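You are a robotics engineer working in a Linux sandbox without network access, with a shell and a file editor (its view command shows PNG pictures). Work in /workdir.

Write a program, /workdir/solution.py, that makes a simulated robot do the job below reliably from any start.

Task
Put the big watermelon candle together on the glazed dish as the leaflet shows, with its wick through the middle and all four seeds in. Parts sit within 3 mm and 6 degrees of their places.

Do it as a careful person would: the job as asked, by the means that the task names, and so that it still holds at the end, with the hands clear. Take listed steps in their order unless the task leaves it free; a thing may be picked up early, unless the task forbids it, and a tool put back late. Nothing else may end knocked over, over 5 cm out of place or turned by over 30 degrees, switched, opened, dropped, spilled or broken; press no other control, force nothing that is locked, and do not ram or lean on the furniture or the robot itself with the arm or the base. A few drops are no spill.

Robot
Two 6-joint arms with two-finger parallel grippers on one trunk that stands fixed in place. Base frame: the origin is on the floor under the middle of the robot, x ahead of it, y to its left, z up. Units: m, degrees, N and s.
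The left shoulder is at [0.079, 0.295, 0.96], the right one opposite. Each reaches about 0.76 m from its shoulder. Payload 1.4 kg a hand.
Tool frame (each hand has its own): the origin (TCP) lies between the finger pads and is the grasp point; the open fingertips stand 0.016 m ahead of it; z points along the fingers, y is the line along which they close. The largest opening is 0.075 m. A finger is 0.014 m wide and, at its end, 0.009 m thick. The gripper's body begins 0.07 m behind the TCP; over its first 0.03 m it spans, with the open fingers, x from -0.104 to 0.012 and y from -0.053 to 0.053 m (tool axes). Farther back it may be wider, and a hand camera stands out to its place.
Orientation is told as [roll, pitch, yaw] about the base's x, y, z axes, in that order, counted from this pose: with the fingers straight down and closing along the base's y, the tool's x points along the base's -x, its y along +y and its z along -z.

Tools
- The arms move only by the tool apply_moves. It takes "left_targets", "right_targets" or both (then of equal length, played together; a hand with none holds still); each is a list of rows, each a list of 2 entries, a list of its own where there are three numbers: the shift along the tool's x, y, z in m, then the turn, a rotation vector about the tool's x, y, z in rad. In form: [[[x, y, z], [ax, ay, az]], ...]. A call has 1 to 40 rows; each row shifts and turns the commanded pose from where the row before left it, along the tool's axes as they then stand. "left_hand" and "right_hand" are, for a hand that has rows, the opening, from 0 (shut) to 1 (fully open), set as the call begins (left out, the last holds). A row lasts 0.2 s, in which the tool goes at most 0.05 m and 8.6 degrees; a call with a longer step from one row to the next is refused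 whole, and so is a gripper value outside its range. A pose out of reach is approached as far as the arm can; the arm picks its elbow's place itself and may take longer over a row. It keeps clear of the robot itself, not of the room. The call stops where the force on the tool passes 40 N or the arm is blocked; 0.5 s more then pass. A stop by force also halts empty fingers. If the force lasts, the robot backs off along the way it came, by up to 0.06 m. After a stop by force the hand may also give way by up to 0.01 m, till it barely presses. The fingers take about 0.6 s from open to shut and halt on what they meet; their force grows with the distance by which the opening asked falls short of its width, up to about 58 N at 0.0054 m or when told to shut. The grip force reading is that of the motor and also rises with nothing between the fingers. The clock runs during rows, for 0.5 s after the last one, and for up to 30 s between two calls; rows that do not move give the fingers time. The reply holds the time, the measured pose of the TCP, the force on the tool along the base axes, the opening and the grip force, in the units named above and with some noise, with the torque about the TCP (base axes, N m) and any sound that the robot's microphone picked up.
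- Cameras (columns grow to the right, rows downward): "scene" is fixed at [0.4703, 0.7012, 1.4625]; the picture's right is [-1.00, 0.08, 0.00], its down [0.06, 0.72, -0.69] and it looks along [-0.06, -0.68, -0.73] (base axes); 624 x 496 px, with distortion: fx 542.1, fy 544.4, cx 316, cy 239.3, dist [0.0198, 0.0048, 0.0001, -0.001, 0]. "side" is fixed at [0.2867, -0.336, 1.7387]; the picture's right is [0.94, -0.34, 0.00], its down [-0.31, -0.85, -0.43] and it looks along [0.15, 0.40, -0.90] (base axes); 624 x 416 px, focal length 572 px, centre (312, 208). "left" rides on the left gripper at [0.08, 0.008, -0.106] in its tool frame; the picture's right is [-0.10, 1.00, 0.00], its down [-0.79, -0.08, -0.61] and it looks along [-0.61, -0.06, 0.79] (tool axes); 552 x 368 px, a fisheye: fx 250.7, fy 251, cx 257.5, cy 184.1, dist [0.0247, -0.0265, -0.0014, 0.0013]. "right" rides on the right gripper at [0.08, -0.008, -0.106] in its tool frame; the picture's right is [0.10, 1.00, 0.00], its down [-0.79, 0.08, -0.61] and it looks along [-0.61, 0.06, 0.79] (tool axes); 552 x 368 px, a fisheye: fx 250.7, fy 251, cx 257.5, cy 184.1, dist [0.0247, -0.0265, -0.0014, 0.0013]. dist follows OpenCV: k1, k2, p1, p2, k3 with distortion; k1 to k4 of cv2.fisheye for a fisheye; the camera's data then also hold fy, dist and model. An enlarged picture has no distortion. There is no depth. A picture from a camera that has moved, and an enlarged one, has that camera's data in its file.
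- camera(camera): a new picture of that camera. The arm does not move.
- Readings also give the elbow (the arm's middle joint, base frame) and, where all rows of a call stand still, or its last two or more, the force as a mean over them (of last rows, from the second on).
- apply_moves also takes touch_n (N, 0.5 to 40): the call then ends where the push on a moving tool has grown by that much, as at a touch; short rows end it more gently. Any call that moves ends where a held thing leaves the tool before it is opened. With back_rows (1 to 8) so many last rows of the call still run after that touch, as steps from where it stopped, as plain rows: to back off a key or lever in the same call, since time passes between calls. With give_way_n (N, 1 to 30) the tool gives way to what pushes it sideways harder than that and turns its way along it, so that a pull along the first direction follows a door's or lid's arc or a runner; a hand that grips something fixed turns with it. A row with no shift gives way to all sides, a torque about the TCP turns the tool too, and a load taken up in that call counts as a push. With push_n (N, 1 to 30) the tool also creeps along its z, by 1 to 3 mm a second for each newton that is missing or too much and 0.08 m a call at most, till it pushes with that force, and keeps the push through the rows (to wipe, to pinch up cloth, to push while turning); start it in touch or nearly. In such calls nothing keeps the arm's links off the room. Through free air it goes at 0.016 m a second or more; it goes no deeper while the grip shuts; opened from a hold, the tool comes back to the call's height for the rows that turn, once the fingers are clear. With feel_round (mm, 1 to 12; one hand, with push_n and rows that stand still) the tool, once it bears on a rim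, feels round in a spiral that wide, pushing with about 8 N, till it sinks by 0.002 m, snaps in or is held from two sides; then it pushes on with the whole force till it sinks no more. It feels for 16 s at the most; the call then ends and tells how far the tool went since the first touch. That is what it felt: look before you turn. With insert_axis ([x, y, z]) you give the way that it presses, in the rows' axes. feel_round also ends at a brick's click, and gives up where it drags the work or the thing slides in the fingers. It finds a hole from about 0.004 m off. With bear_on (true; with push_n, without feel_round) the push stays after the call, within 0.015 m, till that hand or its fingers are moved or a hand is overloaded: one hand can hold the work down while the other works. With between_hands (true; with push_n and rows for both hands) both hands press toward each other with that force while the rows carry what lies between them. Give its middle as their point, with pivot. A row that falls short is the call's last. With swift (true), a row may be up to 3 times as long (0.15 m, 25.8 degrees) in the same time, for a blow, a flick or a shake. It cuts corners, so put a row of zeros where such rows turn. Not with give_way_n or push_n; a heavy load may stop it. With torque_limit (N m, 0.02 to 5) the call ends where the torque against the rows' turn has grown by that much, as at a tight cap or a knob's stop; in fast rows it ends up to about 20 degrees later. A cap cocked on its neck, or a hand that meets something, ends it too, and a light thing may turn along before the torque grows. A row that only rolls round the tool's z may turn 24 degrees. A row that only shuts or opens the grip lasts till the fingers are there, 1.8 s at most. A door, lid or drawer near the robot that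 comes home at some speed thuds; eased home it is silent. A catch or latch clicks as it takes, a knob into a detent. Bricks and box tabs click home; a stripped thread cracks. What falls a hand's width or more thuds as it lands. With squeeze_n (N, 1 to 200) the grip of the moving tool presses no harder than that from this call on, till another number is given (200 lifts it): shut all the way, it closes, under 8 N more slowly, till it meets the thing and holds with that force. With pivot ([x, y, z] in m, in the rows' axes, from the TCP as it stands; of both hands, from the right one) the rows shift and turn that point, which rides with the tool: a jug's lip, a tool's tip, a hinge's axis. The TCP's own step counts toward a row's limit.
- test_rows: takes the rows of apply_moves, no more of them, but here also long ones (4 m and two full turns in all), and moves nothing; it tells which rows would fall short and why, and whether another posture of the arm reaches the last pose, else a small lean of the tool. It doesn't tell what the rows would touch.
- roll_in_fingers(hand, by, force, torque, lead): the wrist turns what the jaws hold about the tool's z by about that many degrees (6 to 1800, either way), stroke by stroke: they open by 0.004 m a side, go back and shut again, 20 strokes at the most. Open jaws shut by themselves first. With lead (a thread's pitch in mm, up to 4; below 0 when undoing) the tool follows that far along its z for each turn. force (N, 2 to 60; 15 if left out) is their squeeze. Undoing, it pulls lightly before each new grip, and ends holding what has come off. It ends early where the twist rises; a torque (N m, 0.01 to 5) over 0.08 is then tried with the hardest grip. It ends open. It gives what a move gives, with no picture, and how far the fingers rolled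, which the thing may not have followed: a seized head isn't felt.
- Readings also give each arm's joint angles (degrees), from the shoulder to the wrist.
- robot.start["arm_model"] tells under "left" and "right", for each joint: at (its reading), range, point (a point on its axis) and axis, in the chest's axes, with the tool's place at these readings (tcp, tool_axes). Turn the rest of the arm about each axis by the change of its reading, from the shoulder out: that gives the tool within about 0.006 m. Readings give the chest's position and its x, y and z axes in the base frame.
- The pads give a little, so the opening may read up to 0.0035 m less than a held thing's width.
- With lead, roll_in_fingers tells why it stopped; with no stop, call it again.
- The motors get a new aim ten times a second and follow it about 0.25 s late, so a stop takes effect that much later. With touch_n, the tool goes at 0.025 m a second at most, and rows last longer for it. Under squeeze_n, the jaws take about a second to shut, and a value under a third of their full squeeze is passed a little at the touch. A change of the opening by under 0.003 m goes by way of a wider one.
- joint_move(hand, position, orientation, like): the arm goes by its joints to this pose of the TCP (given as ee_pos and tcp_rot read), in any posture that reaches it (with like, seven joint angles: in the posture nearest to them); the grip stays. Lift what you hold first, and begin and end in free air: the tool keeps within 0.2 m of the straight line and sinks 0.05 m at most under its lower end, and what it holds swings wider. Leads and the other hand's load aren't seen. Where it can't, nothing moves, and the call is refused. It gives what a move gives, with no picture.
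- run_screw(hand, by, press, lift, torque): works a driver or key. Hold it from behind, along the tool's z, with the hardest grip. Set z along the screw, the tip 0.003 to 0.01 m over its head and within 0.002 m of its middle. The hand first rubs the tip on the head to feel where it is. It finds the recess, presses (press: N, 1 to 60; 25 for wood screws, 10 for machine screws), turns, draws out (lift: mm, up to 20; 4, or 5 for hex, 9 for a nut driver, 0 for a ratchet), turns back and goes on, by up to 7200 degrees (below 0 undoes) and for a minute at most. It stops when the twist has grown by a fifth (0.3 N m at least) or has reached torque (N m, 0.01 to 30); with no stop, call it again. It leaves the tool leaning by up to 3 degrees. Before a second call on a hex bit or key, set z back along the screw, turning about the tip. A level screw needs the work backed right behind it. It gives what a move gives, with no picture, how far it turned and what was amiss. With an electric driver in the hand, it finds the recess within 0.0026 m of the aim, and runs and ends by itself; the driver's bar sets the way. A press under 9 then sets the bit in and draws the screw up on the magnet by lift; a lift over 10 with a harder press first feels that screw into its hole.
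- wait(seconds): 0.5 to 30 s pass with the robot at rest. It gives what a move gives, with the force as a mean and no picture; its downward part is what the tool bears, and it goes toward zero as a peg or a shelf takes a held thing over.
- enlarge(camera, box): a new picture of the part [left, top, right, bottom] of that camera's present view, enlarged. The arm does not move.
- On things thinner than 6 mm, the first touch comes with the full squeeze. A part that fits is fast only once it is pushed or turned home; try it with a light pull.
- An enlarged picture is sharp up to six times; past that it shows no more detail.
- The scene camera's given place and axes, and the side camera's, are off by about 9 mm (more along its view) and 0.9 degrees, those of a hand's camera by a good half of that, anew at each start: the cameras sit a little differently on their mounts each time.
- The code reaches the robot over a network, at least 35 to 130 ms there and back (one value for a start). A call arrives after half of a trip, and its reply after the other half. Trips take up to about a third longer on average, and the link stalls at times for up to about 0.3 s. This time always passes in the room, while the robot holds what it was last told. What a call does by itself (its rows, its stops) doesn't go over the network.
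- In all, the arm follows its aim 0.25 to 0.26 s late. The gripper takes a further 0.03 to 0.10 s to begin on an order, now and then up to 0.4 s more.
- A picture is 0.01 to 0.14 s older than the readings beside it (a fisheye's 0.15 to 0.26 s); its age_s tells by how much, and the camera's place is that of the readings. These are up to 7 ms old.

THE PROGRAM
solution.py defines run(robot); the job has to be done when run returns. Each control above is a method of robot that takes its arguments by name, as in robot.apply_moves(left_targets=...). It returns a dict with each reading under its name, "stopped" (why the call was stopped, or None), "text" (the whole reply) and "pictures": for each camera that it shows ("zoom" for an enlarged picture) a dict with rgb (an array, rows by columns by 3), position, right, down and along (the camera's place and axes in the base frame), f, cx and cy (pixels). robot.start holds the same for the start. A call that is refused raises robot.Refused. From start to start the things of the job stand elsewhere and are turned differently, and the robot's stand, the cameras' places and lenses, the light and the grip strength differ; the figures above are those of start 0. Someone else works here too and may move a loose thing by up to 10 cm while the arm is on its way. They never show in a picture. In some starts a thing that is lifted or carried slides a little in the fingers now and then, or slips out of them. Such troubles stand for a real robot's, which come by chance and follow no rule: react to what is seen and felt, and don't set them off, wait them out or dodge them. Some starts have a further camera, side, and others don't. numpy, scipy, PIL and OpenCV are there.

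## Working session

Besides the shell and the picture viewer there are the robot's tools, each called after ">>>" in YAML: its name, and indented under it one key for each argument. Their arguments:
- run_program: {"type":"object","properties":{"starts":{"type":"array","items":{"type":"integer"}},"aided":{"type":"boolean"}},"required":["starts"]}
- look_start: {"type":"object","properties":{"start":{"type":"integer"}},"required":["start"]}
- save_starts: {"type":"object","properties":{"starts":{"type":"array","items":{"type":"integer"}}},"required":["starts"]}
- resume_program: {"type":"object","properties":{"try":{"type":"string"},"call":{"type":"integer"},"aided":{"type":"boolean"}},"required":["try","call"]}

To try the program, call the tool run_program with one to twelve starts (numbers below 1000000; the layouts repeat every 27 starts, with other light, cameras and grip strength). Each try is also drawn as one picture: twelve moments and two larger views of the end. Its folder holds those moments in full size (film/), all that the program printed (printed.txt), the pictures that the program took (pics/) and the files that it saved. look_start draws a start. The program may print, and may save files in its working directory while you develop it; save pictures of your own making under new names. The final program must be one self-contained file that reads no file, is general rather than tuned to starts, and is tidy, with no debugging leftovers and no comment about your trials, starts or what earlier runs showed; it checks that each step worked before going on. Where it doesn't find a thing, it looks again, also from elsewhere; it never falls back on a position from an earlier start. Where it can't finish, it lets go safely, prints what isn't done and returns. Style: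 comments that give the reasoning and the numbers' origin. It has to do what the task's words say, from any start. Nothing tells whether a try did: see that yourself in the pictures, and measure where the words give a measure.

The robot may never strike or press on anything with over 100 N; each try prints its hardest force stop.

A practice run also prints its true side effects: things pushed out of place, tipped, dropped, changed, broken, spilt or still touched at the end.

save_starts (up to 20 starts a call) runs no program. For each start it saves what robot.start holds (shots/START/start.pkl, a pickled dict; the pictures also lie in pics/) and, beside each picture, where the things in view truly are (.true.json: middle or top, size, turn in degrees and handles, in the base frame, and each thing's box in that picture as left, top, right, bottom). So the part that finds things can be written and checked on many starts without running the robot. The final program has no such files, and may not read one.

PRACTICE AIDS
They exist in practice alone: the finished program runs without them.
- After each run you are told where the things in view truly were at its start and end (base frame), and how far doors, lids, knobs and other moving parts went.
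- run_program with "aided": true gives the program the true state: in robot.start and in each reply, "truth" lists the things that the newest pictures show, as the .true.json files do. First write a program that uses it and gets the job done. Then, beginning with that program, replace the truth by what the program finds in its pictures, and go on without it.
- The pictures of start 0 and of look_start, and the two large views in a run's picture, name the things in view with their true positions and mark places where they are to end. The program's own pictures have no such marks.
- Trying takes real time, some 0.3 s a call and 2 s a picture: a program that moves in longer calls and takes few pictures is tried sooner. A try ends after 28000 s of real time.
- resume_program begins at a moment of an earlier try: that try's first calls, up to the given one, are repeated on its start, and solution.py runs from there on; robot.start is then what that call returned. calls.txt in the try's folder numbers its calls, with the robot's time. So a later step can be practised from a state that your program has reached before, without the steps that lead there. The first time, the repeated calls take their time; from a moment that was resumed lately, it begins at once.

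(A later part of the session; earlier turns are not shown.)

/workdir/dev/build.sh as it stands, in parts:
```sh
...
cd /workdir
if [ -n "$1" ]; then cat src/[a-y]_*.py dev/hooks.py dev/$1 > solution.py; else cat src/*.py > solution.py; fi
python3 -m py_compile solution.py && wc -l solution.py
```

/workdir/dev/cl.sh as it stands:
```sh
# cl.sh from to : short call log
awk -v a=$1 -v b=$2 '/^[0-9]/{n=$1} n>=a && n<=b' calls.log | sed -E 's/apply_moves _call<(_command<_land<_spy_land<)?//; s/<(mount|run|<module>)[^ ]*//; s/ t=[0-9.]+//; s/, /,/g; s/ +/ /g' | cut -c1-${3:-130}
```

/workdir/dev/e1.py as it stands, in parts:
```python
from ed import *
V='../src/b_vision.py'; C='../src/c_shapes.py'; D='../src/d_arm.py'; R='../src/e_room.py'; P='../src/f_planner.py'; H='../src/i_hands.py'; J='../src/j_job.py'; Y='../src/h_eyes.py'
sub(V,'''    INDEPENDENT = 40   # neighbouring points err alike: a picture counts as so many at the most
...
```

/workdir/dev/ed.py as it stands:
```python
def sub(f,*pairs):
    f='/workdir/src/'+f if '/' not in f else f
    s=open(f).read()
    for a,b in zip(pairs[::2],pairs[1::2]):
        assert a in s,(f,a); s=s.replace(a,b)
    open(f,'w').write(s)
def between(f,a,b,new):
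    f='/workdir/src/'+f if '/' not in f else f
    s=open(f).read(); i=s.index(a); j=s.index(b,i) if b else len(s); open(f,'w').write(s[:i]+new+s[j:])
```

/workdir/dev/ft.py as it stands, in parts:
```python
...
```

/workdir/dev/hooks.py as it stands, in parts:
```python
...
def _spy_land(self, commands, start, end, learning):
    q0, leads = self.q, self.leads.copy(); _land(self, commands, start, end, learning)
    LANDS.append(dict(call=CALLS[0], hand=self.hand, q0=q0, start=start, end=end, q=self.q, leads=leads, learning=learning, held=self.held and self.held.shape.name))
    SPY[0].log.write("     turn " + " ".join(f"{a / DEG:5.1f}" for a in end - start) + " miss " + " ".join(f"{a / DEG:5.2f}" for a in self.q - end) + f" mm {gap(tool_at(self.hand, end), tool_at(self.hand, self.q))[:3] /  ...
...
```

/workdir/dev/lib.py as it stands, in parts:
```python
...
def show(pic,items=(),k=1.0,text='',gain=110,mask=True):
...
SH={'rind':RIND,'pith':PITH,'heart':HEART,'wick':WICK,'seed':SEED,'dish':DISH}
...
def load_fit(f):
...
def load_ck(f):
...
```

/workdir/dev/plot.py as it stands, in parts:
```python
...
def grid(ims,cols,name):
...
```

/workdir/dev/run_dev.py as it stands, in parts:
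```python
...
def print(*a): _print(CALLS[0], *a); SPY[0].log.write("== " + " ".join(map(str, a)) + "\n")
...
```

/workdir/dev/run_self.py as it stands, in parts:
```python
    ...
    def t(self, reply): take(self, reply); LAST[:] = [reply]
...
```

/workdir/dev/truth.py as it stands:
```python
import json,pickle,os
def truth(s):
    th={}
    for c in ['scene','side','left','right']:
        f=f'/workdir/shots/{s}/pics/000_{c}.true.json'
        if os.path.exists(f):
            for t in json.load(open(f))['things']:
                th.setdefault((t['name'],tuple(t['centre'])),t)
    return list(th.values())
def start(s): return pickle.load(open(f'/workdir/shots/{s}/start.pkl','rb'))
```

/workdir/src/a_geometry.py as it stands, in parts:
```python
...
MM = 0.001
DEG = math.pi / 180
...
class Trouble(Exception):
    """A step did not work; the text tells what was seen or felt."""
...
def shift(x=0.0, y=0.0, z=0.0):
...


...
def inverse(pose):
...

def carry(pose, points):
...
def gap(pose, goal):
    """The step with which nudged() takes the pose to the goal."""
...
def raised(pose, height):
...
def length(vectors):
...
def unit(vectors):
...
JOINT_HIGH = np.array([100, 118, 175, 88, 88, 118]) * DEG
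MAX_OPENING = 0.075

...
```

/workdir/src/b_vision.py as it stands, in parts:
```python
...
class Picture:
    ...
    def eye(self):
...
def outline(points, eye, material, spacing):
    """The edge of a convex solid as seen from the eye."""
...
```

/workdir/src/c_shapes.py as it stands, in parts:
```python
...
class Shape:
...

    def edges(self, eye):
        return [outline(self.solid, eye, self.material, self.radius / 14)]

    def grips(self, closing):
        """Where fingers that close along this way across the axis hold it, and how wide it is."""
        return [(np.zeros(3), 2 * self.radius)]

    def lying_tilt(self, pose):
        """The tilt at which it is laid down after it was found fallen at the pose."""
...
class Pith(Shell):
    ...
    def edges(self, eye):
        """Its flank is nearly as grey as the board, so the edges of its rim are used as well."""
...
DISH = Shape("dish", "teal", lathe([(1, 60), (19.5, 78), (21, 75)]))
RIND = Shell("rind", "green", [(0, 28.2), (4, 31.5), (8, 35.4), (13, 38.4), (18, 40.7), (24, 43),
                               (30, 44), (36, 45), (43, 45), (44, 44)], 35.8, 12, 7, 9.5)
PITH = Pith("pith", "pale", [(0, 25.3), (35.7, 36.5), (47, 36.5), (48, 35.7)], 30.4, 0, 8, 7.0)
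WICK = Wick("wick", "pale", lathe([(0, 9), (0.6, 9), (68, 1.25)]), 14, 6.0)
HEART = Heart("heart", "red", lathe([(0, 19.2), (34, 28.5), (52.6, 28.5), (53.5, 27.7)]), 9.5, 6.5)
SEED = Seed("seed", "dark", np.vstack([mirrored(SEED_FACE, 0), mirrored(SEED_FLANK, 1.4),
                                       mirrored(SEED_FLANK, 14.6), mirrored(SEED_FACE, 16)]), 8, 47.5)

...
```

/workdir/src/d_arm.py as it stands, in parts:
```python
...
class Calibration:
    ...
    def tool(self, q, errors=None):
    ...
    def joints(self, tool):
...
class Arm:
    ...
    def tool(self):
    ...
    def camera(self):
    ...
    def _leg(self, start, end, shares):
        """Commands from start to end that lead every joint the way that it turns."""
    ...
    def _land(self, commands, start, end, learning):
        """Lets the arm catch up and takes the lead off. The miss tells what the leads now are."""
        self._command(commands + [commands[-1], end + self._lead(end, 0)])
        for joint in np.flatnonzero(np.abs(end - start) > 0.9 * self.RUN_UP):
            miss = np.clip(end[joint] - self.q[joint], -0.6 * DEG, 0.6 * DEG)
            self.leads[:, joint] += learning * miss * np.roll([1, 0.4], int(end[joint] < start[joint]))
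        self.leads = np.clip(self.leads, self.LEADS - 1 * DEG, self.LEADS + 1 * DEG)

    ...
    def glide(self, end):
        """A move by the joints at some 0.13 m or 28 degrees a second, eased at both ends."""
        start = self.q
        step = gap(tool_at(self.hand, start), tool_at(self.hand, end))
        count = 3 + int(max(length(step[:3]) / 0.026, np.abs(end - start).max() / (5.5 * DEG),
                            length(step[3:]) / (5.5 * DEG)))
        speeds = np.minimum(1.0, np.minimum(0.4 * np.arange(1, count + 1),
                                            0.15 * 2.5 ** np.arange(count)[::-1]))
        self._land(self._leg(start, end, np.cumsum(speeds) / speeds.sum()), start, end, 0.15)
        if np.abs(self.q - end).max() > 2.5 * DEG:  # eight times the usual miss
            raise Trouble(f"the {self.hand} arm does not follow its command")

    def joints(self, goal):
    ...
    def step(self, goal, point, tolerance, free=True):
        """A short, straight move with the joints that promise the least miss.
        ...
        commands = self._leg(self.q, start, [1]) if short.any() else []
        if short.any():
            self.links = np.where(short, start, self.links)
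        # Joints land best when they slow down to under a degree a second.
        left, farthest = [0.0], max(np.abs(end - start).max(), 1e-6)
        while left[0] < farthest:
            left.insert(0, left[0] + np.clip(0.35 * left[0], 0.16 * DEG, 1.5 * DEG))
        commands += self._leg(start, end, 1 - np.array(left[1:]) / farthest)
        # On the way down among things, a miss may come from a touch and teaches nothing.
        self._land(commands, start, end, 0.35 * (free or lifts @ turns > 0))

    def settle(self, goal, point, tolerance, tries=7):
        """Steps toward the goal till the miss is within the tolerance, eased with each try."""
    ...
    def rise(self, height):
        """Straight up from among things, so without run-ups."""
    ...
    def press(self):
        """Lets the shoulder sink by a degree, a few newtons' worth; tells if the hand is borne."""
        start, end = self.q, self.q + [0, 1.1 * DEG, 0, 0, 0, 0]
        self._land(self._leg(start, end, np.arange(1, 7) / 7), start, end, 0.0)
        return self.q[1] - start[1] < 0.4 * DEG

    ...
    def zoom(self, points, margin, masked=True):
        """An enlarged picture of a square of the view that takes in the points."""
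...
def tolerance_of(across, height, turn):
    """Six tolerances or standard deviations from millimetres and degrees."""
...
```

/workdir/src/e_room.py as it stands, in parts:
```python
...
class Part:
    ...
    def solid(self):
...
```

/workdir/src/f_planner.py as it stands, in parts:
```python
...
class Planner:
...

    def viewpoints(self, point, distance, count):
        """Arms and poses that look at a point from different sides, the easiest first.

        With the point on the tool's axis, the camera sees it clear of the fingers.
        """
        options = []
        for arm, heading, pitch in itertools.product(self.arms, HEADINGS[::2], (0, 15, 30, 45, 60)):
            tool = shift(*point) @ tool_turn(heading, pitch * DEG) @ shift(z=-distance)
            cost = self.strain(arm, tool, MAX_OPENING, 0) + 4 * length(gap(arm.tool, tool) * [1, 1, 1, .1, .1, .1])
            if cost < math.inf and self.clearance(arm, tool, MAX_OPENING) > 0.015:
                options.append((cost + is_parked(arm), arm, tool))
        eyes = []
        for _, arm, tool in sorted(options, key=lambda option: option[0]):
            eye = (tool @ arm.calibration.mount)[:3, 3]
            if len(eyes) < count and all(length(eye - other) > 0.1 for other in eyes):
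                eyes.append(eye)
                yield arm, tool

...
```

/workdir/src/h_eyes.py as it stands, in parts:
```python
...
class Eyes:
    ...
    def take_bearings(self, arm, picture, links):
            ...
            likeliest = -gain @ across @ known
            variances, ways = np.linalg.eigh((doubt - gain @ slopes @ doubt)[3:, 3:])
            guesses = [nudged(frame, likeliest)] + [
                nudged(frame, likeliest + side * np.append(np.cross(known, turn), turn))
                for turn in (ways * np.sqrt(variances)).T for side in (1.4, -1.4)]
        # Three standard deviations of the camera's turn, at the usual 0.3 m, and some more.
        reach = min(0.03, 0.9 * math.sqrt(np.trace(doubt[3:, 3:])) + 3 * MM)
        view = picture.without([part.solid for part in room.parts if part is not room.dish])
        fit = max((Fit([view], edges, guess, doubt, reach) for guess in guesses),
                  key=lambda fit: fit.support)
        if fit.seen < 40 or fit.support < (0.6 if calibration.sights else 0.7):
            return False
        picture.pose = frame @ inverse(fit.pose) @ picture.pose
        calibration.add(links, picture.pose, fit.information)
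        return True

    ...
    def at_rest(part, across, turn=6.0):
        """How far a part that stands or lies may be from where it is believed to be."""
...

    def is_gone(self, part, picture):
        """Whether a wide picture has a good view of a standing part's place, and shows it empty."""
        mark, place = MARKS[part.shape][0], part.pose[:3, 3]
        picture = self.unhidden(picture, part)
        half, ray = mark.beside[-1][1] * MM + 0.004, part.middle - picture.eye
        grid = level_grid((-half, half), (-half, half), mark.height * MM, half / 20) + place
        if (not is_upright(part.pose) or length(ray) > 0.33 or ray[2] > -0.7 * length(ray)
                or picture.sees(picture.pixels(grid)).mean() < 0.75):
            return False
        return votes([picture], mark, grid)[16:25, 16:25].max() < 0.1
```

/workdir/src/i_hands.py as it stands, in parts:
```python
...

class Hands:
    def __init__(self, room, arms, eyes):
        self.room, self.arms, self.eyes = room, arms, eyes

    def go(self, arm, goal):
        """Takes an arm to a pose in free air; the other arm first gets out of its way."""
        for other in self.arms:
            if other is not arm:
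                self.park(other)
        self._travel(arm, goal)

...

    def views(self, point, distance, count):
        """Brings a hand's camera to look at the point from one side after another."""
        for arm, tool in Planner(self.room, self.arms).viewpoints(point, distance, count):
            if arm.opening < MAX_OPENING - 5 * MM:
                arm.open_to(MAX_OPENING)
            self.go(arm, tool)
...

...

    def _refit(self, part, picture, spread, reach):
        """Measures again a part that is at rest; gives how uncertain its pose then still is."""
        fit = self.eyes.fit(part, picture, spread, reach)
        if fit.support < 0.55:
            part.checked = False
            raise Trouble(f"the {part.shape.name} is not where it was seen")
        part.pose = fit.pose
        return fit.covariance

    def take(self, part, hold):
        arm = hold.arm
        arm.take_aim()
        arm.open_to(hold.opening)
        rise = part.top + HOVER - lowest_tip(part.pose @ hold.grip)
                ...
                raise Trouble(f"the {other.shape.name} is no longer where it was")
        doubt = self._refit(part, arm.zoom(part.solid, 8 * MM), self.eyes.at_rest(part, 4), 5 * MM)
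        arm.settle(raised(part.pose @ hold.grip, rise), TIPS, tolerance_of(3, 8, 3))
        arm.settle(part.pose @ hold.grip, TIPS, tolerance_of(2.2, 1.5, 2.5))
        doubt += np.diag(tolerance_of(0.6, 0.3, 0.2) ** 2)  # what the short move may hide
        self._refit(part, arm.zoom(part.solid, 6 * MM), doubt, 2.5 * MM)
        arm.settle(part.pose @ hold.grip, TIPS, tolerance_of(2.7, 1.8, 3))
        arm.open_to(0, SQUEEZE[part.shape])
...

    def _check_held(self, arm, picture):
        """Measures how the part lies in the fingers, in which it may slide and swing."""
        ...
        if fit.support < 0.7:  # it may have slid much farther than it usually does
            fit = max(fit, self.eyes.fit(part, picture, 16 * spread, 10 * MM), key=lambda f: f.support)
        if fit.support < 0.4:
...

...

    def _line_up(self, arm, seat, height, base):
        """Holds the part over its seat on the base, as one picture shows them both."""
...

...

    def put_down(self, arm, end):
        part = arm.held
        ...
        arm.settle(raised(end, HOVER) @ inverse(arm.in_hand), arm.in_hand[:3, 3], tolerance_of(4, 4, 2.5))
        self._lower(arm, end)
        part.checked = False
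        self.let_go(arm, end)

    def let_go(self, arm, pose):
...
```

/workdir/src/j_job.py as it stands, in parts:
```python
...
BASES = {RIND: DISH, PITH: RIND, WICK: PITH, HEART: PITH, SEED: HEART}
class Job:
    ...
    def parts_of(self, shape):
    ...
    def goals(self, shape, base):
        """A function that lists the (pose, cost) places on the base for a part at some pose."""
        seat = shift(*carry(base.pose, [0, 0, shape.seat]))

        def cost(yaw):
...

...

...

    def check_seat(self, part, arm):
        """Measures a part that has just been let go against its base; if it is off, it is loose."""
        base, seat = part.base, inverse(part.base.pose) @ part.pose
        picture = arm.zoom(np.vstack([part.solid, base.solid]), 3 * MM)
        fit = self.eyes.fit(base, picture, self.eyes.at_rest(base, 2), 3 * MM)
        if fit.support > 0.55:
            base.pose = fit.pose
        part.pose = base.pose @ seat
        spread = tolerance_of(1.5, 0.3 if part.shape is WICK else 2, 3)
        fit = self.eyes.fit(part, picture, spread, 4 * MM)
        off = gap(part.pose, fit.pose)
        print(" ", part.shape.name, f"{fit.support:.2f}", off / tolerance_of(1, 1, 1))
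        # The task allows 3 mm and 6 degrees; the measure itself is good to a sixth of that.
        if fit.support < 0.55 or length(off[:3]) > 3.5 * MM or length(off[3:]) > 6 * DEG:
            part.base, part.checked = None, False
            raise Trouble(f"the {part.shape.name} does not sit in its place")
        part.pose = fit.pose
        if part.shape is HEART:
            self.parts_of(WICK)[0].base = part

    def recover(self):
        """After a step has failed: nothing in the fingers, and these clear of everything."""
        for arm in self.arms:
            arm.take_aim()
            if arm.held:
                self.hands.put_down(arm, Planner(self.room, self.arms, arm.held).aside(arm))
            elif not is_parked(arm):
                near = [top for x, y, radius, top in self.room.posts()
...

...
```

View /tmp/m.png

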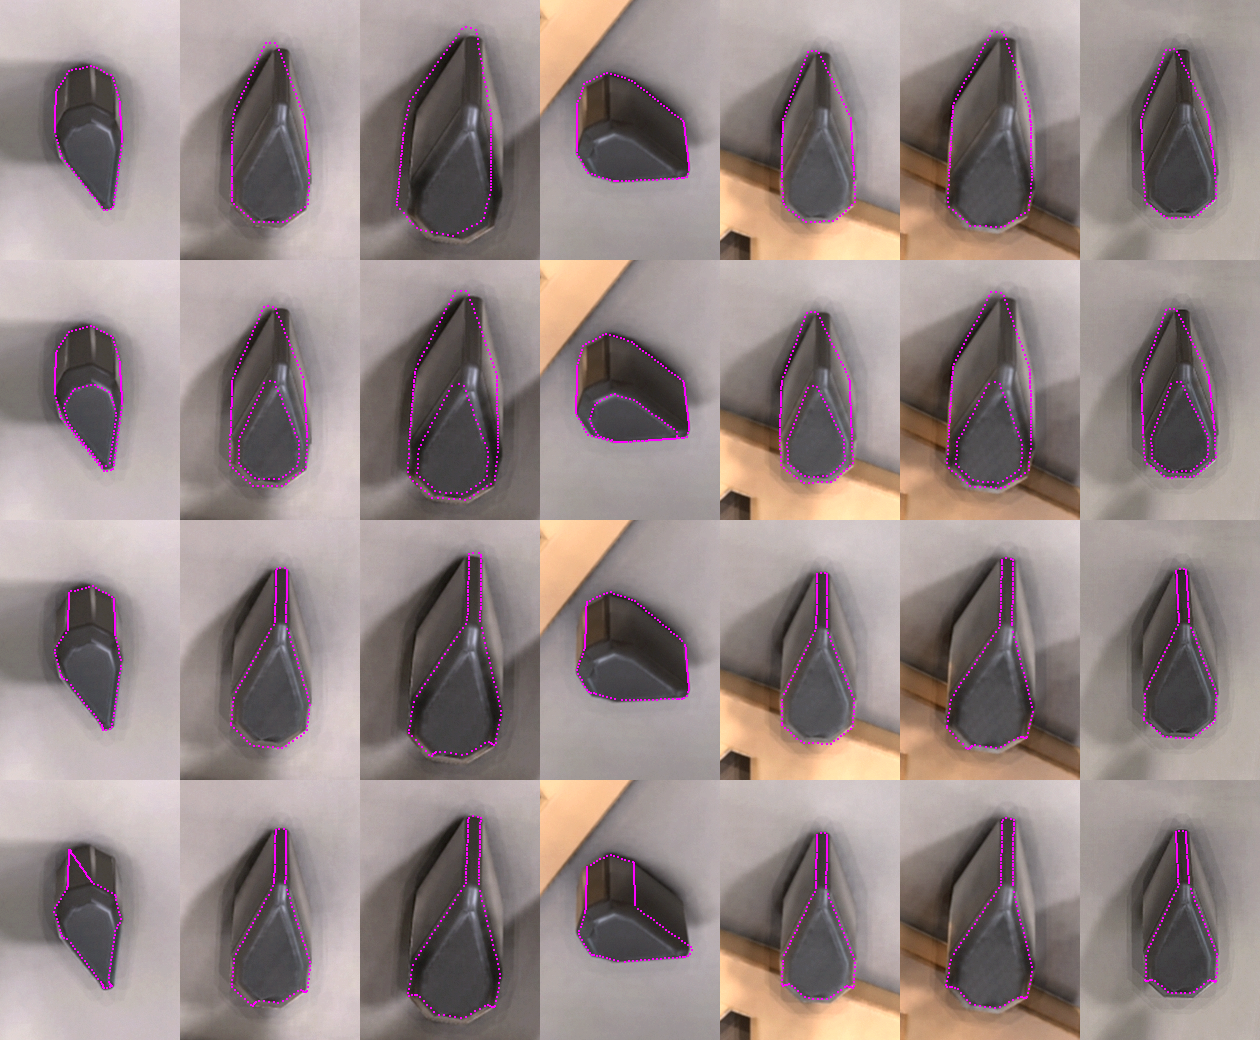

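```bash
cd /workdir/dev && cat > e2.py <<'E'
from ed import *
sub('c_shapes.py','''    def edges(self, eye):
        return [outline(self.solid, eye, "dark", 0.5 * MM)]
''','''    def edges(self, eye):
        """Seen from its tip, the glossy flanks mirror the ground: only its cap and tip are dark."""
        view = unit(eye - self.middle)
        pieces = [self.solid]
        if view[0] > 0.2 and 0.36 * view[0] + 0.93 * abs(view[1]) < 0.33:  # along a flank's normal
            pieces = [self.solid[self.solid[:, 2] > 14 * MM], self.solid[self.solid[:, 0] > 6 * MM]]
        return [outline(points, eye, "dark", 0.5 * MM) for points in pieces]
''')
E
python3 e2.py; sed -i "s/^for name,ed in .*/for name,ed in (('sil',sil),('g.2',mk(.2)),('new',SEED.edges)):/" s3.py; OMP_NUM_THREADS=1 python3 s3.py
```

```text
sil [0.83 0.82 0.03 1.57] worst [0.46 0.54 0.55 0.63 0.67 0.67] [0.06 0.1  0.16 0.18] [4.57 4.74 5.32 5.56 5.58]
g.2 [0.83 0.81 0.05 1.08] worst [0.43 0.53 0.53 0.54 0.59 0.59] [0.07 0.29 0.3  0.48] [1.94 1.98 2.68 3.14 4.38]
new [0.84 0.83 0.1  0.67] worst [0.34 0.62 0.64 0.67 0.69 0.7 ] [0.03 0.06 0.14 2.42] [1.36 1.69 1.74 1.98 2.01]
```

```bash
cd /workdir/dev && cat > tr.py <<'E'
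# tr.py RUN...: true places against the dish at each seat check
from lib import *
for R in sys.argv[1:]:
    out={}
    for f in sorted(glob.glob(f'../runs/{R}/fit_*.pkl')):
        if 'seat' not in f and 'sits' not in f: continue
        T=pickle.load(open(f,'rb'))['truth']; dish=[t for t in T if 'dish' in t['name']]
        if dish: out[f.split('fit_')[1][:4]]=' '.join(f"{t['name'].split()[1 if 'melon' not in t['name'] else 2]}({(t['centre'][0]-dish[0]['centre'][0])/MM:.0f},{(t['centre'][1]-dish[0]['centre'][1])/MM:.0f},{t['centre'][2]/MM:.0f},t{t['tilt']})" for t in T if length(np.subtract(t['centre'],dish[0]['centre'])[:2])<.08 and 'dish' not in t['name'] and 'board' not in t['name'])
    for k,v in out.items(): print(R,k,v)
E
OMP_NUM_THREADS=1 python3 tr.py 019_start1 019_start3 019_start4 019_start24; for s in 1 3 24; do python3 ft.py 019_start$s '0[01]*' | grep -v 'recog\|seed' | awk '{printf "%s | ", $0} END {print ""}' | sed 's/ dyaw -*[0-9]*//g; s/_[0-9]*_/ /g; s/  */ /g; s/_check//g'; done
```

```text
019_start1 0075 rind(1,-1,771,t0)
019_start1 0101 rind(1,-1,771,t0) pith(2,-2,780,t0)
019_start1 0133 rind(1,-1,771,t0) pith(2,-2,780,t0) wick(3,-3,796,t0)
019_start1 0159 rind(1,-1,771,t0) pith(2,-2,780,t0) wick(2,-2,796,t0) heart(1,-2,789,t0)
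019_start1 0196 rind(1,-1,771,t0) pith(2,-2,780,t0) wick(2,-2,796,t0) heart(1,-2,789,t0) seed(12,-17,820,t44)
019_start1 0232 rind(1,-1,771,t0) pith(2,-2,780,t0) wick(2,-2,796,t0) heart(1,-2,789,t0) seed(-12,10,819,t47) seed(12,-17,820,t44)
019_start1 0262 rind(1,-1,771,t0) pith(2,-2,780,t0) wick(2,-2,796,t0) heart(1,-2,789,t0) seed(-11,10,819,t47) seed(-10,-14,819,t42) seed(12,-17,820,t45)
019_start3 0075 rind(1,-1,771,t0)
019_start3 0099 rind(1,-1,771,t0) pith(1,-2,780,t0)
019_start3 0131 rind(1,-1,771,t0) pith(1,-2,780,t0) wick(3,-3,796,t0)
019_start3 0164 rind(1,-1,771,t0) pith(1,-2,780,t0) wick(1,-1,796,t0) heart(1,-1,789,t0)
019_start3 0231 rind(1,-1,771,t0) pith(1,-1,780,t0) wick(1,-1,796,t0) heart(1,-1,789,t0) seed(-7,-15,819,t43)
019_start3 0260 rind(1,-1,771,t0) pith(2,-2,780,t0) wick(2,-2,796,t0) heart(3,-2,789,t0) seed(-4,-17,819,t43)
019_start3 0375 rind(1,0,771,t0) pith(2,0,780,t0) wick(2,0,796,t0) heart(2,0,789,t0) seed(-6,-15,819,t43) seed(18,-10,817,t0)
019_start4 0138 rind(0,0,771,t0)
019_start4 0161 rind(-1,-2,771,t0) pith(-1,-2,780,t0)
019_start4 0191 rind(-1,-2,771,t0) pith(-1,-2,780,t0) wick(1,-3,796,t0)
019_start4 0219 rind(0,-2,771,t0) pith(-1,-3,780,t0) wick(-1,-3,796,t0) heart(-1,-3,789,t0)
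019_start4 0259 rind(0,-2,771,t0) pith(-1,-3,780,t0) wick(-1,-3,796,t0) heart(-1,-3,789,t0) seed(-20,4,820,t49)
019_start24 0071 rind(1,-1,771,t0)
019_start24 0096 rind(1,-1,771,t0) pith(2,-1,780,t0)
0058 rind refit [-0.2 1. -0.2] tilt 0.3/0 | 0060 rind refit [-0.1 1.1 -0.3] tilt 0.2/0 | 0063 rind check_held [-0. 2.1 0.6] tilt 0.7/1 | 0069 rind check_held [ 0.4 1.4 -0.7] tilt 0.8/1 | 0069 dish refit [0.8 1.5 0.2] tilt 0.2/0 | 0075 dish_seat [1. 0.7 0.5] tilt 0.3/0 | 0075 rind_seat [ 0.9 1.1 -0.6] tilt 0.2/0 | 0082 pith refit [ 1.1 0.4 -0.5] tilt 0.3/0 | 0085 pith refit [ 1.6 0. -0.3] tilt 0.3/0 | 0089 pith check_held [ 1.9 -0.1 -0.1] tilt 1.6/1 | 0094 pith check_held [ 1. 0.9 -0.4] tilt 0.3/0 | 0094 rind refit [ 0.9 1.5 -0. ] tilt 0.4/0 | 0101 rind_seat [1.9 0.4 0.2] tilt 0.5/0 | 0101 pith_seat [ 1.9 0.6 -0.3] tilt 0.2/0 | 0112 wick refit [-0.6 0.1 -1.3] tilt 0.4/0 | 0115 wick refit [ 0.1 1.1 -1.4] tilt 0.5/0 | 0118 wick check_held [ 0.3 -0.3 -1.3] tilt 1.1/1 | 0122 wick check_held [ 0.1 -0.1 -2. ] tilt 0.2/0 | 0122 pith refit [-0.3 0.2 -1.2] tilt 0.1/0 | 0127 wick check_held [-0. 0.4 -1.4] tilt 0.6/0 | 0127 pith refit [-0.2 0.4 -0.7] tilt 0.1/0 | 0133 pith_seat [ 0.6 -0.5 -0.7] tilt 0.0/0 | 0133 wick_seat [ 1.2 0.2 -0.4] tilt 1.5/0 | 0141 heart refit [-0.8 0.1 -0.1] tilt 0.3/0 | 0143 heart refit [-1.2 0.8 0.1] tilt 0.2/0 | 0146 heart check_held [-0.1 1.1 1.2] tilt 0.4/1 | 0151 heart check_held [ 0.4 -0.9 0.1] tilt 0.4/0 | 0151 pith refit [ 0.3 -0. -0.3] tilt 0.2/0 | 0159 pith_seat [0.5 0.7 0.5] tilt 0.0/0 | 0159 heart_seat [0.8 0.3 0.7] tilt 0.2/0 | 0190 heart refit [ 0.8 -0.1 -0.3] tilt 0.2/0 | 0196 heart_seat [ 1.9 -0.7 0.1] tilt 0.2/0 | 
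0058 rind refit [-0.2 0.7 -0.3] tilt 0.3/0 | 0060 rind refit [-0.2 0.7 -0.2] tilt 0.3/0 | 0063 rind check_held [0.5 0.3 0.4] tilt 0.6/1 | 0069 rind check_held [ 0.2 0.2 -1.3] tilt 0.6/1 | 0069 dish refit [0.1 0.5 0.2] tilt 0.1/0 | 0075 dish_seat [0.4 0. 0.4] tilt 0.2/0 | 0075 rind_seat [ 0.3 0.1 -0.8] tilt 0.3/0 | 0082 pith refit [ 1.4 -0.4 -0.9] tilt 0.2/0 | 0084 pith refit [ 1.3 0.1 -0.9] tilt 0.2/0 | 0087 pith check_held [ 1.3 0.8 -1.1] tilt 1.4/1 | 0091 pith check_held [ 0.2 -0.2 -0.4] tilt 0.5/1 | 0091 rind refit [ 0.1 -0. -0.3] tilt 0.6/0 | 0099 rind_seat [1.7 0. 0.1] tilt 0.7/0 | 0099 pith_seat [ 2. 0.1 -0.4] tilt 0.3/0 | 0110 wick refit [-0.8 0.2 -0.4] tilt 0.5/0 | 0114 wick refit [-0.3 -0.7 -0.1] tilt 0.5/0 | 0117 wick check_held [ 0.1 -0.8 -0.7] tilt 0.8/1 | 0122 wick check_held [ 0. -0.6 -1.6] tilt 0.4/0 | 0122 pith refit [-0.6 -0.9 -1.3] tilt 0.0/0 | 0125 wick check_held [ 0.6 -0.5 -1.4] tilt 0.8/1 | 0125 pith refit [ 0.2 -0.3 -1.1] tilt 0.1/0 | 0131 pith_seat [-0.5 -2.1 -0.9] tilt 0.0/0 | 0131 wick_seat [ 0.1 -1.7 -0.7] tilt 1.6/0 | 0139 heart refit [-0.3 0.5 0.1] tilt 0.1/0 | 0142 heart refit [0.6 0.6 0.2] tilt 0.1/0 | 0145 heart check_held [0.9 1. 1.2] tilt 0.6/1 | 0152 heart check_held [-0.1 -0.4 0.2] tilt 0.7/1 | 0152 pith refit [-0.2 -0.1 -0.6] tilt 0.3/0 | 0164 pith_seat [-0.8 1.3 0.3] tilt 0.1/0 | 0164 heart_seat [ 0.2 -0. 1.1] tilt 0.7/0 | 
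0054 rind refit [-0.2 0.5 0.1] tilt 0.3/0 | 0056 rind refit [0.1 0.1 0. ] tilt 0.4/0 | 0059 rind check_held [1. 0.5 0.8] tilt 1.0/0 | 0063 rind check_held [-1.8 -0.1 1.2] tilt 0.6/1 | 0063 dish refit [-1.8 0.2 2.2] tilt 0.3/0 | 0071 dish_seat [-1. -0.5 2. ] tilt 0.1/0 | 0071 rind_seat [-0.6 -0.4 0.8] tilt 0.6/0 | 0078 pith refit [ 0.7 -0.4 -0.7] tilt 0.3/0 | 0080 pith refit [ 0.4 -0.5 -0.5] tilt 0.4/0 | 0083 pith check_held [ 1.7 -0.3 -0.6] tilt 1.3/1 | 0087 pith check_held [ 0.9 0.8 -0.3] tilt 0.6/1 | 0087 pith check_held [ 0.9 0.8 -0.3] tilt 0.6/1 | 0087 rind refit [1.1 0.7 0.1] tilt 0.5/0 | 0096 rind_seat [1.1 0.1 0.1] tilt 0.3/0 | 0096 pith_seat [ 0.9 -0.2 -0.4] tilt 0.7/0 | 
```

```bash
cd /workdir/runs/019_start1; sh ../../dev/cl.sh 69 74 100; sh ../../dev/cl.sh 94 100 100; cd ../019_start3;  sh ../../dev/cl.sh 125 130 100; sh ../../dev/cl.sh 152 163 100
```

```text
69 enlarge zoom<_line_up<put<move_one<_spy_move<build 
70 step<settle left n=12 p=[0.3442,0.0892,0.8191] F=[0.2,-1.1,-1.0] w=0.0094 g=23.3 
 turn 0.0 0.7 0.0 0.0 0.7 0.7 miss -0.05 -0.06 0.01 0.04 -0.04 -0.05 mm [-0.4 -0.3 0.3]
71 step<_lower left n=14 p=[0.3457,0.0881,0.8012] F=[-0.2,0.1,-0.9] w=0.0094 g=23.2 
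 turn 0.0 3.7 0.0 -2.6 0.0 0.0 miss -0.01 -0.19 0.04 -0.12 -0.02 0.05 mm [ 0.6 -0.5 1.1]
72 step<_lower left n=7 p=[0.3454,0.0882,0.8007] F=[-1.2,0.2,0.0] w=0.0094 g=23.1 
 turn 0.0 0.4 0.0 0.0 0.0 0.0 miss 0.00 -0.29 0.01 0.01 -0.03 0.01 mm [ 0.6 -0.4 1.6]
73 open_to<withdraw<let_go<put<move_one left n=3 p=[0.3455,0.0882,0.8008] F=[-0.7,0.0,-0.4] w=0.0181
74 step<rise left n=14 p=[0.3452,0.0879,0.8198] F=[1.4,-0.5,0.5] w=0.0181 g=0.1 
 turn 0.0 -3.5 0.0 2.5 0.0 0.4 miss -0.07 -0.12 -0.00 -0.03 -0.03 0.16 mm [ 0.1 -0.7 0.8]
94 enlarge zoom<_line_up<put<move_one<_spy_move<build 
95 step<settle left n=12 p=[0.3872,0.112,0.8545] F=[-0.2,0.6,-1.1] w=0.007 g=32.0 
 turn 0.0 0.0 0.0 0.0 -0.7 -0.7 miss -0.01 -0.03 0.03 -0.04 0.22 0.00 mm [ 0.3 0.5 -0. ]
96 step<_lower left n=16 p=[0.3882,0.1107,0.8214] F=[0.6,0.1,-0.5] w=0.007 g=31.8 
 turn 0.0 2.6 4.0 -6.6 -0.2 1.1 miss 0.04 0.04 -0.37 -0.00 0.15 0.17 mm [ 2.2 -0.5 0.9]
97 step<_lower left n=12 p=[0.3873,0.1104,0.8107] F=[1.0,0.0,0.0] w=0.007 g=32.3 
 turn 0.0 1.8 0.0 -0.7 -0.2 -0.4 miss -0.02 -0.20 0.05 -0.19 -0.16 -0.29 mm [ 0.6 -0.7 1. ]
98 step<_lower left n=9 p=[0.3874,0.1101,0.8104] F=[0.7,-0.9,1.4] w=0.007 g=31.8 
 turn 0.0 0.5 0.0 0.0 0.3 0.8 miss -0.04 -0.39 -0.11 0.09 -0.15 -0.14 mm [ 0.8 -1.1 2.9]
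99 open_to<withdraw<let_go<put<move_one left n=3 p=[0.3873,0.1104,0.8104] F=[-1.6,0.3,-0.4] w=0.016 
100 step<rise left n=14 p=[0.3863,0.111,0.8313] F=[0.4,0.2,-0.5] w=0.016 g=0.1 
 turn 0.0 -3.1 0.0 1.9 0.0 -0.3 miss -0.02 0.04 -0.08 0.21 -0.05 -0.21 mm [-0.5 0.2 0.2]
125 enlarge zoom<_line_up<put<move_one<_spy_move<build 
126 step<settle left n=12 p=[0.3875,0.0877,0.8395] F=[1.1,-0.5,-0.1] w=0.0015 g=12.6 
 turn 0.0 0.0 0.0 0.0 0.7 -0.7 miss -0.05 -0.06 0.02 0.04 0.08 -0.09 mm [-0.1 -0.1 0.4]
127 step<_lower left n=12 p=[0.3889,0.0856,0.8296] F=[2.9,-0.8,0.4] w=0.0015 g=13.4 
 turn 0.0 1.7 0.0 -1.2 -0.2 1.0 miss -0.05 -0.16 -0.04 -0.29 0.08 0.17 mm [ 1.3 -1.2 1.2]
128 step<_lower left n=8 p=[0.3885,0.0854,0.8292] F=[-0.8,0.7,1.3] w=0.0015 g=13.8 
 turn 0.0 0.6 0.0 0.0 0.0 0.0 miss -0.06 -0.56 -0.03 0.05 0.00 0.06 mm [ 0.8 -1.1 3.7]
129 open_to<withdraw<let_go<put<move_one left n=3 p=[0.3886,0.0854,0.8293] F=[1.0,0.1,0.3] w=0.0107 
130 step<rise left n=14 p=[0.3872,0.0875,0.8538] F=[-0.4,1.3,-0.7] w=0.0107 g=0.2 
 turn 0.0 -3.8 0.0 2.1 0.2 -0.3 miss -0.06 0.10 -0.06 0.38 0.18 0.17 mm [-1.1 1. -0.3]
152 enlarge zoom<_line_up<put<move_one<_spy_move<build 
153 step<settle right n=12 p=[0.3806,0.0885,0.9003] F=[-0.9,-2.1,-1.2] w=0.0565 g=25.5 
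 turn 0.0 0.7 -0.7 0.0 -0.7 -0.7 miss -0.01 -0.06 -0.01 -0.20 0.04 -0.15 mm [0.4 0.7 0.6]
154 step<settle right n=12 p=[0.3804,0.087,0.8959] F=[0.4,-0.6,-1.2] w=0.0565 g=25.4 
 turn 0.0 0.7 0.0 0.0 0.0 -0.7 miss -0.05 0.19 0.33 -0.22 -0.06 -0.05 mm [ 0.2 -0.9 -3. ]
155 step<settle right n=12 p=[0.3804,0.087,0.896] F=[-2.0,-2.6,-1.3] w=0.0565 g=25.1 
 turn 0.0 0.7 0.0 0.0 0.0 0.7 miss -0.00 0.32 0.06 -0.02 0.00 -0.15 mm [-0.3 -0.5 -3. ]
156 step<settle right n=12 p=[0.3791,0.0862,0.8967] F=[-0.2,-1.0,-1.7] w=0.0565 g=25.5 
 turn 0.0 0.7 0.0 0.0 0.0 0.7 miss 0.07 -0.13 0.75 -0.18 0.00 -0.01 mm [-1.6 -1.3 -2.3]
157 step<settle right n=14 p=[0.3792,0.0866,0.8996] F=[-2.7,-3.1,-2.2] w=0.0565 g=24.8 
 turn 0.0 0.7 0.0 0.0 0.0 1.6 miss -0.02 -0.05 0.28 0.09 0.08 0.14 mm [-0.8 -1.1 -1. ]
158 step<settle right n=13 p=[0.3797,0.0864,0.8999] F=[0.6,1.7,0.6] w=0.0565 g=25.2 
 turn 0.0 0.7 0.7 0.0 0.0 -1.1 miss -0.04 -0.28 0.46 -0.14 -0.03 0.04 mm [-0.1 -1. 0.3]
159 step<_lower right n=23 p=[0.379,0.0899,0.8338] F=[0.8,-0.1,-1.5] w=0.0565 g=25.5 
 turn 0.0 0.0 14.9 -16.1 0.4 0.3 miss 0.08 0.52 -0.81 0.37 0.25 0.16 mm [-0.4 2.1 -0.9]
160 step<_lower right n=11 p=[0.3785,0.0894,0.8256] F=[-2.1,-3.3,0.4] w=0.0565 g=25.6 
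 turn 0.0 1.3 0.0 -0.6 -0.4 -0.5 miss 0.11 -0.29 0.07 0.09 0.11 -0.08 mm [-1. 0.7 2. ]
161 step<_lower right n=10 p=[0.3793,0.089,0.8254] F=[-2.8,-4.4,-1.1] w=0.0565 g=25.1 
 turn 0.0 0.4 0.0 0.0 -0.3 1.1 miss 0.01 -0.35 0.10 -0.01 -0.03 -0.34 mm [0.1 0.1 2.5]
162 open_to<withdraw<let_go<put<move_one right n=3 p=[0.3793,0.0891,0.8256] F=[-2.0,-3.1,-1.4] w=0.0
163 step<rise right n=13 p=[0.3808,0.0885,0.847] F=[2.1,5.7,0.5] w=0.0656 g=0.1 
 turn 0.0 -2.5 0.0 1.6 -0.1 0.3 miss -0.03 0.13 -0.30 0.04 -0.36 0.14 mm [1.7 0.2 0.7]
```

```bash
cd /workdir/dev && cat > e3.py <<'E'
from ed import *
sub('c_shapes.py','8, 47.5)','8, 47.0)')
sub('d_arm.py','''        # On the way down among things, a miss may come from a touch and teaches nothing.
        self._land(commands, start, end, 0.35 * (free or lifts @ turns > 0))
''','''        # On the way down among things, the shoulder's miss may come from a touch.
        self._land(commands, start, end, 0.35 * np.array([1, free or turns[1] < 0, 1, 1, 1, 1]))
''','''            self.leads[:, joint] += learning * miss * np.roll([1, 0.4], int(end[joint] < start[joint]))
''','''            shares = np.roll([1, 0.4], int(end[joint] < start[joint]))  # less for the other way
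            self.leads[:, joint] += learning[joint] * miss * shares
''','start, end, 0.15)','start, end, np.full(6, 0.15))','''        start, end = self.q, self.q + [0, 1.1 * DEG, 0, 0, 0, 0]
        self._land(self._leg(start, end, np.arange(1, 7) / 7), start, end, 0.0)
''','''        start, end = self.q, self.q + 1.1 * DEG * SHOULDER
        self._land(self._leg(start, end, np.arange(1, 7) / 7), start, end, np.zeros(6))
''')
sub('a_geometry.py','MAX_OPENING = 0.075','SHOULDER = np.eye(6)[1]\nMAX_OPENING = 0.075')
between('i_hands.py','    def _refit(','    def take(','''    def _refit(self, part, picture, spread, reach):
        """Measures again a part that is at rest."""
        fit = self.eyes.fit(part, picture, spread, reach)
        for x, y in ((1, 0), (0, 1), (-1, 0), (0, -1)):
            if fit.support < 0.7:  # it may have caught on a shadow's edge
                guess = shift(x * reach / 3, y * reach / 3) @ part.pose
                fit = max(fit, self.eyes.fit(part, picture, spread, reach, guess), key=support_of)
        if fit.support < 0.55:
            part.checked = False
            raise Trouble(f"the {part.shape.name} is not where it was seen")
        return fit

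''')
sub('i_hands.py','''        doubt = self._refit(part, arm.zoom(part.solid, 8 * MM), self.eyes.at_rest(part, 4), 5 * MM)
''','''        fit = self._refit(part, arm.zoom(part.solid, 8 * MM), self.eyes.at_rest(part, 4), 5 * MM)
        part.pose = fit.pose
''','''        doubt += np.diag(tolerance_of(0.6, 0.3, 0.2) ** 2)  # what the short move may hide
        self._refit(part, arm.zoom(part.solid, 6 * MM), doubt, 2.5 * MM)
''','''        doubt = fit.covariance + np.diag(tolerance_of(0.6, 0.3, 0.2) ** 2)  # as the hand has moved
        part.pose = self._refit(part, arm.zoom(part.solid, 6 * MM), doubt, 2.5 * MM).pose
''','key=lambda f: f.support','key=support_of')
sub('h_eyes.py','''for guess in guesses),
                  key=lambda fit: fit.support)''','''for guess in guesses), key=support_of)''')
open('../src/b_vision.py','a').write('''def support_of(fit):
    """The share of the model's points in view that lie on an edge of the picture."""
    return fit.support


''')
between('i_hands.py','    def _line_up(','    def put_down(','''    def _line_up(self, arm, end, height, base, seat):
        """Holds the part over its seat on the base, and gives where one picture shows that to be."""
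        part, foot = arm.held, arm.in_hand[:3, 3]
        arm.settle(raised(end, height) @ inverse(arm.in_hand), foot, tolerance_of(2.5, 3, 2.5))
        part.pose = arm.tool @ arm.in_hand
        picture = arm.zoom(np.vstack([part.solid, base.solid]), 3 * MM)
        self._check_held(arm, picture)
        end = self._refit(base, picture, self.eyes.at_rest(base, 3), 4 * MM).pose @ seat
        arm.settle(raised(end, height) @ inverse(arm.in_hand), foot, tolerance_of(1.2, 3, 2))
        return end

    @staticmethod
    def _lower(arm, end, allowed):
        """Lowers the part till it bears; gives how far over the end it then is.

        The forces read are too rough to feel so light a touch. But the joints are soft: when the
        part bears, the hand stays behind its command. The last two millimetres are left to the
        shoulder alone, as other joints would go on after the touch and drag the part.
        """
        def miss(turn=0.0):
            return gap(end, arm.calibration.tool(arm.links + turn * SHOULDER) @ arm.in_hand)[:3]

        def reaches(goal):
            arm.step(goal, arm.in_hand[:3, 3], tolerance_of(0.5, 1.5, 1.5), free=False)
            return gap(goal, arm.tool)[2] < 0 or gap(goal, arm.tool)[2] < 6 * MM

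        goal = end @ inverse(arm.in_hand)
        for height in np.array([40, 12]) * MM:
            if miss()[2] > height + 8 * MM and not reaches(raised(goal, height)):
                return miss()[2]
        for tries_left in (3, 2, 1, 0):
            if not reaches(arm.calibration.tool(arm.joints(goal) - 0.3 * DEG * SHOULDER)):
                return miss()[2]
            way = miss(DEG) - miss()
            landing = miss() - way * miss()[2] / way[2]
            if not tries_left or length(landing) < allowed * (1.6 - 0.2 * tries_left):
                break
            reaches(raised(goal, 10 * MM))  # the joints scatter, so another go may land better
        for _ in range(4):
            if arm.press():
                break
        return miss()[2]

    def put(self, arm, end, rise, base):
        """Puts the part into the candle, coming down by the rise."""
        part, seat = arm.held, inverse(base.pose) @ end
        self.go(arm, raised(end, rise) @ inverse(arm.in_hand))
        for _ in range(3):
            # The wick's foot is seen against the floor that it is to stand on only when near it.
            for height in (rise, 10 * MM) if part.shape is WICK else (rise,):
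                end = self._line_up(arm, end, height, base, seat)
            # Whatever a part can catch on is 5 mm or more over its seat; the wick may have slid.
            short = self._lower(arm, end, LANDING[part.shape] * MM)
            print("  short", round(short / MM, 1), gap(end, arm.tool @ arm.in_hand) / tolerance_of(1, 1, 1))
            if short < (12 if part.shape is WICK else 3.5) * MM:
                part.base = base
                self.let_go(arm, base.pose @ seat)
                return
            arm.rise(rise - short)
        raise Trouble(f"the {part.shape.name} stops {short / MM:.0f} mm short of its place")

''')
sub('i_hands.py','gap(goal, arm.tool)[2] < 0 or ','','self._lower(arm, end)\n','self._lower(arm, end, 5 * MM)\n','''

class Hands''','''# How far off its aim a part may land, in mm. The heart's funnel will centre the wick.
LANDING = {RIND: 0.9, PITH: 0.9, WICK: 2.0, HEART: 0.9, SEED: 1.3}


class Hands''')
between('h_eyes.py','    def is_gone(','    def is_gone(','''    def seated_pose(self, part, picture):
        """Where a picture shows the part resting flat on its base, or None if it does not."""
        base, dish, seat = part.base, self.room.dish, inverse(part.base.pose) @ part.pose
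        # The dish tells the camera's pose, so that all in the candle is measured against it.
        fit = self.fit(dish, picture, self.at_rest(dish, 2), 3 * MM)
        if fit.support > 0.55:
            picture.pose = dish.pose @ inverse(fit.pose) @ picture.pose
        flat = np.array([1, 1, 0.3, 0.3, 0.3, 1])
        if base is not dish:
            fit = self.fit(base, picture, self.at_rest(base, 2) * flat, 3 * MM)
            if fit.support > 0.55:
                base.pose = fit.pose
        part.pose = base.pose @ seat
        fit = self.fit(part, picture, self.at_rest(part, 2, 4) * flat, 4 * MM)
        print(" ", part.shape.name, f"{fit.support:.2f}", gap(part.pose, fit.pose) / tolerance_of(1, 1, 1), gap(dish.pose, fit.pose)[:2] / MM)
        return fit.pose if fit.support > 0.65 and fit.seen >= 15 else None

''')
between('j_job.py','    def check_seat(','    def recover(','''    def check_seat(self, part, arm):
        """Measures a part that has just been let go, if need be from other sides too."""
        base, seat, dish = part.base, inverse(part.base.pose) @ part.pose, self.room.dish
        for arm in itertools.chain([arm], self.hands.views(part.middle, 0.1, 2, arm.camera)):
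            frame = base.solid if part.shape is SEED else dish.solid
            pose = self.eyes.seated_pose(part, arm.zoom(np.vstack([part.solid, frame]), 3 * MM))
            if pose is not None:
                break
        else:
            part.base, part.lost = None, True
            raise Trouble(f"the {part.shape.name} is not seen in its place")
        part.pose, off = pose, gap(base.pose @ seat, pose)
        # The task allows 3 mm and 6 degrees; the measure is good to a sixth of that.
        if part.shape is WICK:
            is_off = length(off[:2]) > 5 * MM  # the heart's funnel takes in nearly twice that
        elif part.shape is SEED:
            is_off = length(off[:2]) > 2.6 * MM or abs(off[5]) > 5 * DEG
        else:
            is_off = length(off[:2]) > 1.5 * MM and length(gap(dish.pose, pose)[:2]) > 2.2 * MM
        if is_off:
            part.base = None
            raise Trouble(f"the {part.shape.name} sits {length(off[:2]) / MM:.1f} mm off its place")
        if part.shape is HEART:
            wick = self.parts_of(WICK)[0]
            wick.base, wick.pose = part, shift(*gap(wick.pose, part.pose)[:2]) @ wick.pose

''')
sub('j_job.py','''        seat = shift(*carry(base.pose, [0, 0, shape.seat]))
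''','''        # It goes on the dish's axis as far as half of its 2 mm of play allows, so that the
        # small misses don't add up.
        inward = gap(base.pose, self.room.dish.pose)[:3] * [1, 1, 0]
        seat = shift(*carry(base.pose, [0, 0, shape.seat]) + unit(inward) * min(length(inward), 1 * MM))
''')
sub('i_hands.py','''    def views(self, point, distance, count):''','''    def views(self, point, distance, count, *tried):''','.viewpoints(point, distance, count):','.viewpoints(point, distance, count, tried):')
sub('f_planner.py','def viewpoints(self, point, distance, count):','def viewpoints(self, point, distance, count, tried):','''        eyes = []
''','''        eyes = [camera[:3, 3] for camera in tried]
''','len(eyes) < count and','len(eyes) < count + len(tried) and')
sub('hooks.py' if 0 else '/workdir/dev/hooks.py','leads=leads, learning=learning,','leads=leads, learning=max(learning),')
E
python3 e3.py && cat > s4.py <<'E'
from lib import *
ims=[]
for R in ('019_start1','019_start3','019_start4','019_start24'):
  for f in sorted(glob.glob(f'../runs/{R}/fit_*_check_seat.pkl')):
    F=load_fit(f); sh=SH[F['name']]
    if sh is SEED or R=='019_start24':
        call=int(f.split('fit_')[1][:4]); job=load_ck(f'../runs/{R}/ck_{call:04d}.pkl')[0]
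        part=min(job.parts_of(sh),key=lambda p:length(p.pose[:3,3]-F['guess'][:3,3]))
        if sh is DISH: continue
        part.base=job.parts_of(BASES[sh])[0]; part.pose=raised(F['guess'],-.5*MM*(sh is SEED)); p=F['pics'][0]
        print(R,call,end=''); po=job.eyes.seated_pose(part,p); ims.append(show(p,[(sh.edges,po if po is not None else part.pose)],.6,f'{R} {call} {po is not None}',gain=150))
grid(ims,5,'/tmp/m.png')
E
OMP_NUM_THREADS=1 python3 s4.py
```

```text
019_start1 196  seed 0.39 [-2.56  2.79 -0.01 -0.03  0.    0.71] [ 12.17 -13.49]
019_start1 232  seed 0.47 [-0.08 -2.19  0.01  0.07 -0.07 -0.29] [-12.28   8.27]
019_start1 262  seed 0.51 [ 4.01  1.13  0.03  0.04  0.07 -3.76] [ -7.75 -14.04]
019_start3 231  seed 0.45 [3.48 1.22 0.03 0.02 0.02 1.8 ] [ -5.36 -15.55]
019_start3 260  seed 0.38 [ -1.91  -1.06  -0.01   0.03   0.02 -11.02] [ -9.47 -18.47]
019_start3 375  seed 0.81 [ 0.05  0.44  0.    0.02 -0.03 -0.5 ] [18.02 -9.34]
019_start4 259  seed 0.38 [ 4.48  0.07 -0.01  0.    0.01 -0.23] [-14.56   6.76]
019_start24 71  rind 0.93 [ 1.45 -0.84 -0.02  0.06  0.18  0.  ] [ 1.46 -0.86]
019_start24 96  rind 0.88 [-1.14 -1.22  0.02 -0.23  0.06  0.  ] [ 1.77 -1.  ]
019_start24 96  pith 0.53 [ 0.74 -0.14 -0.02  0.26  0.22  0.  ] [ 2.8  -1.32]
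```

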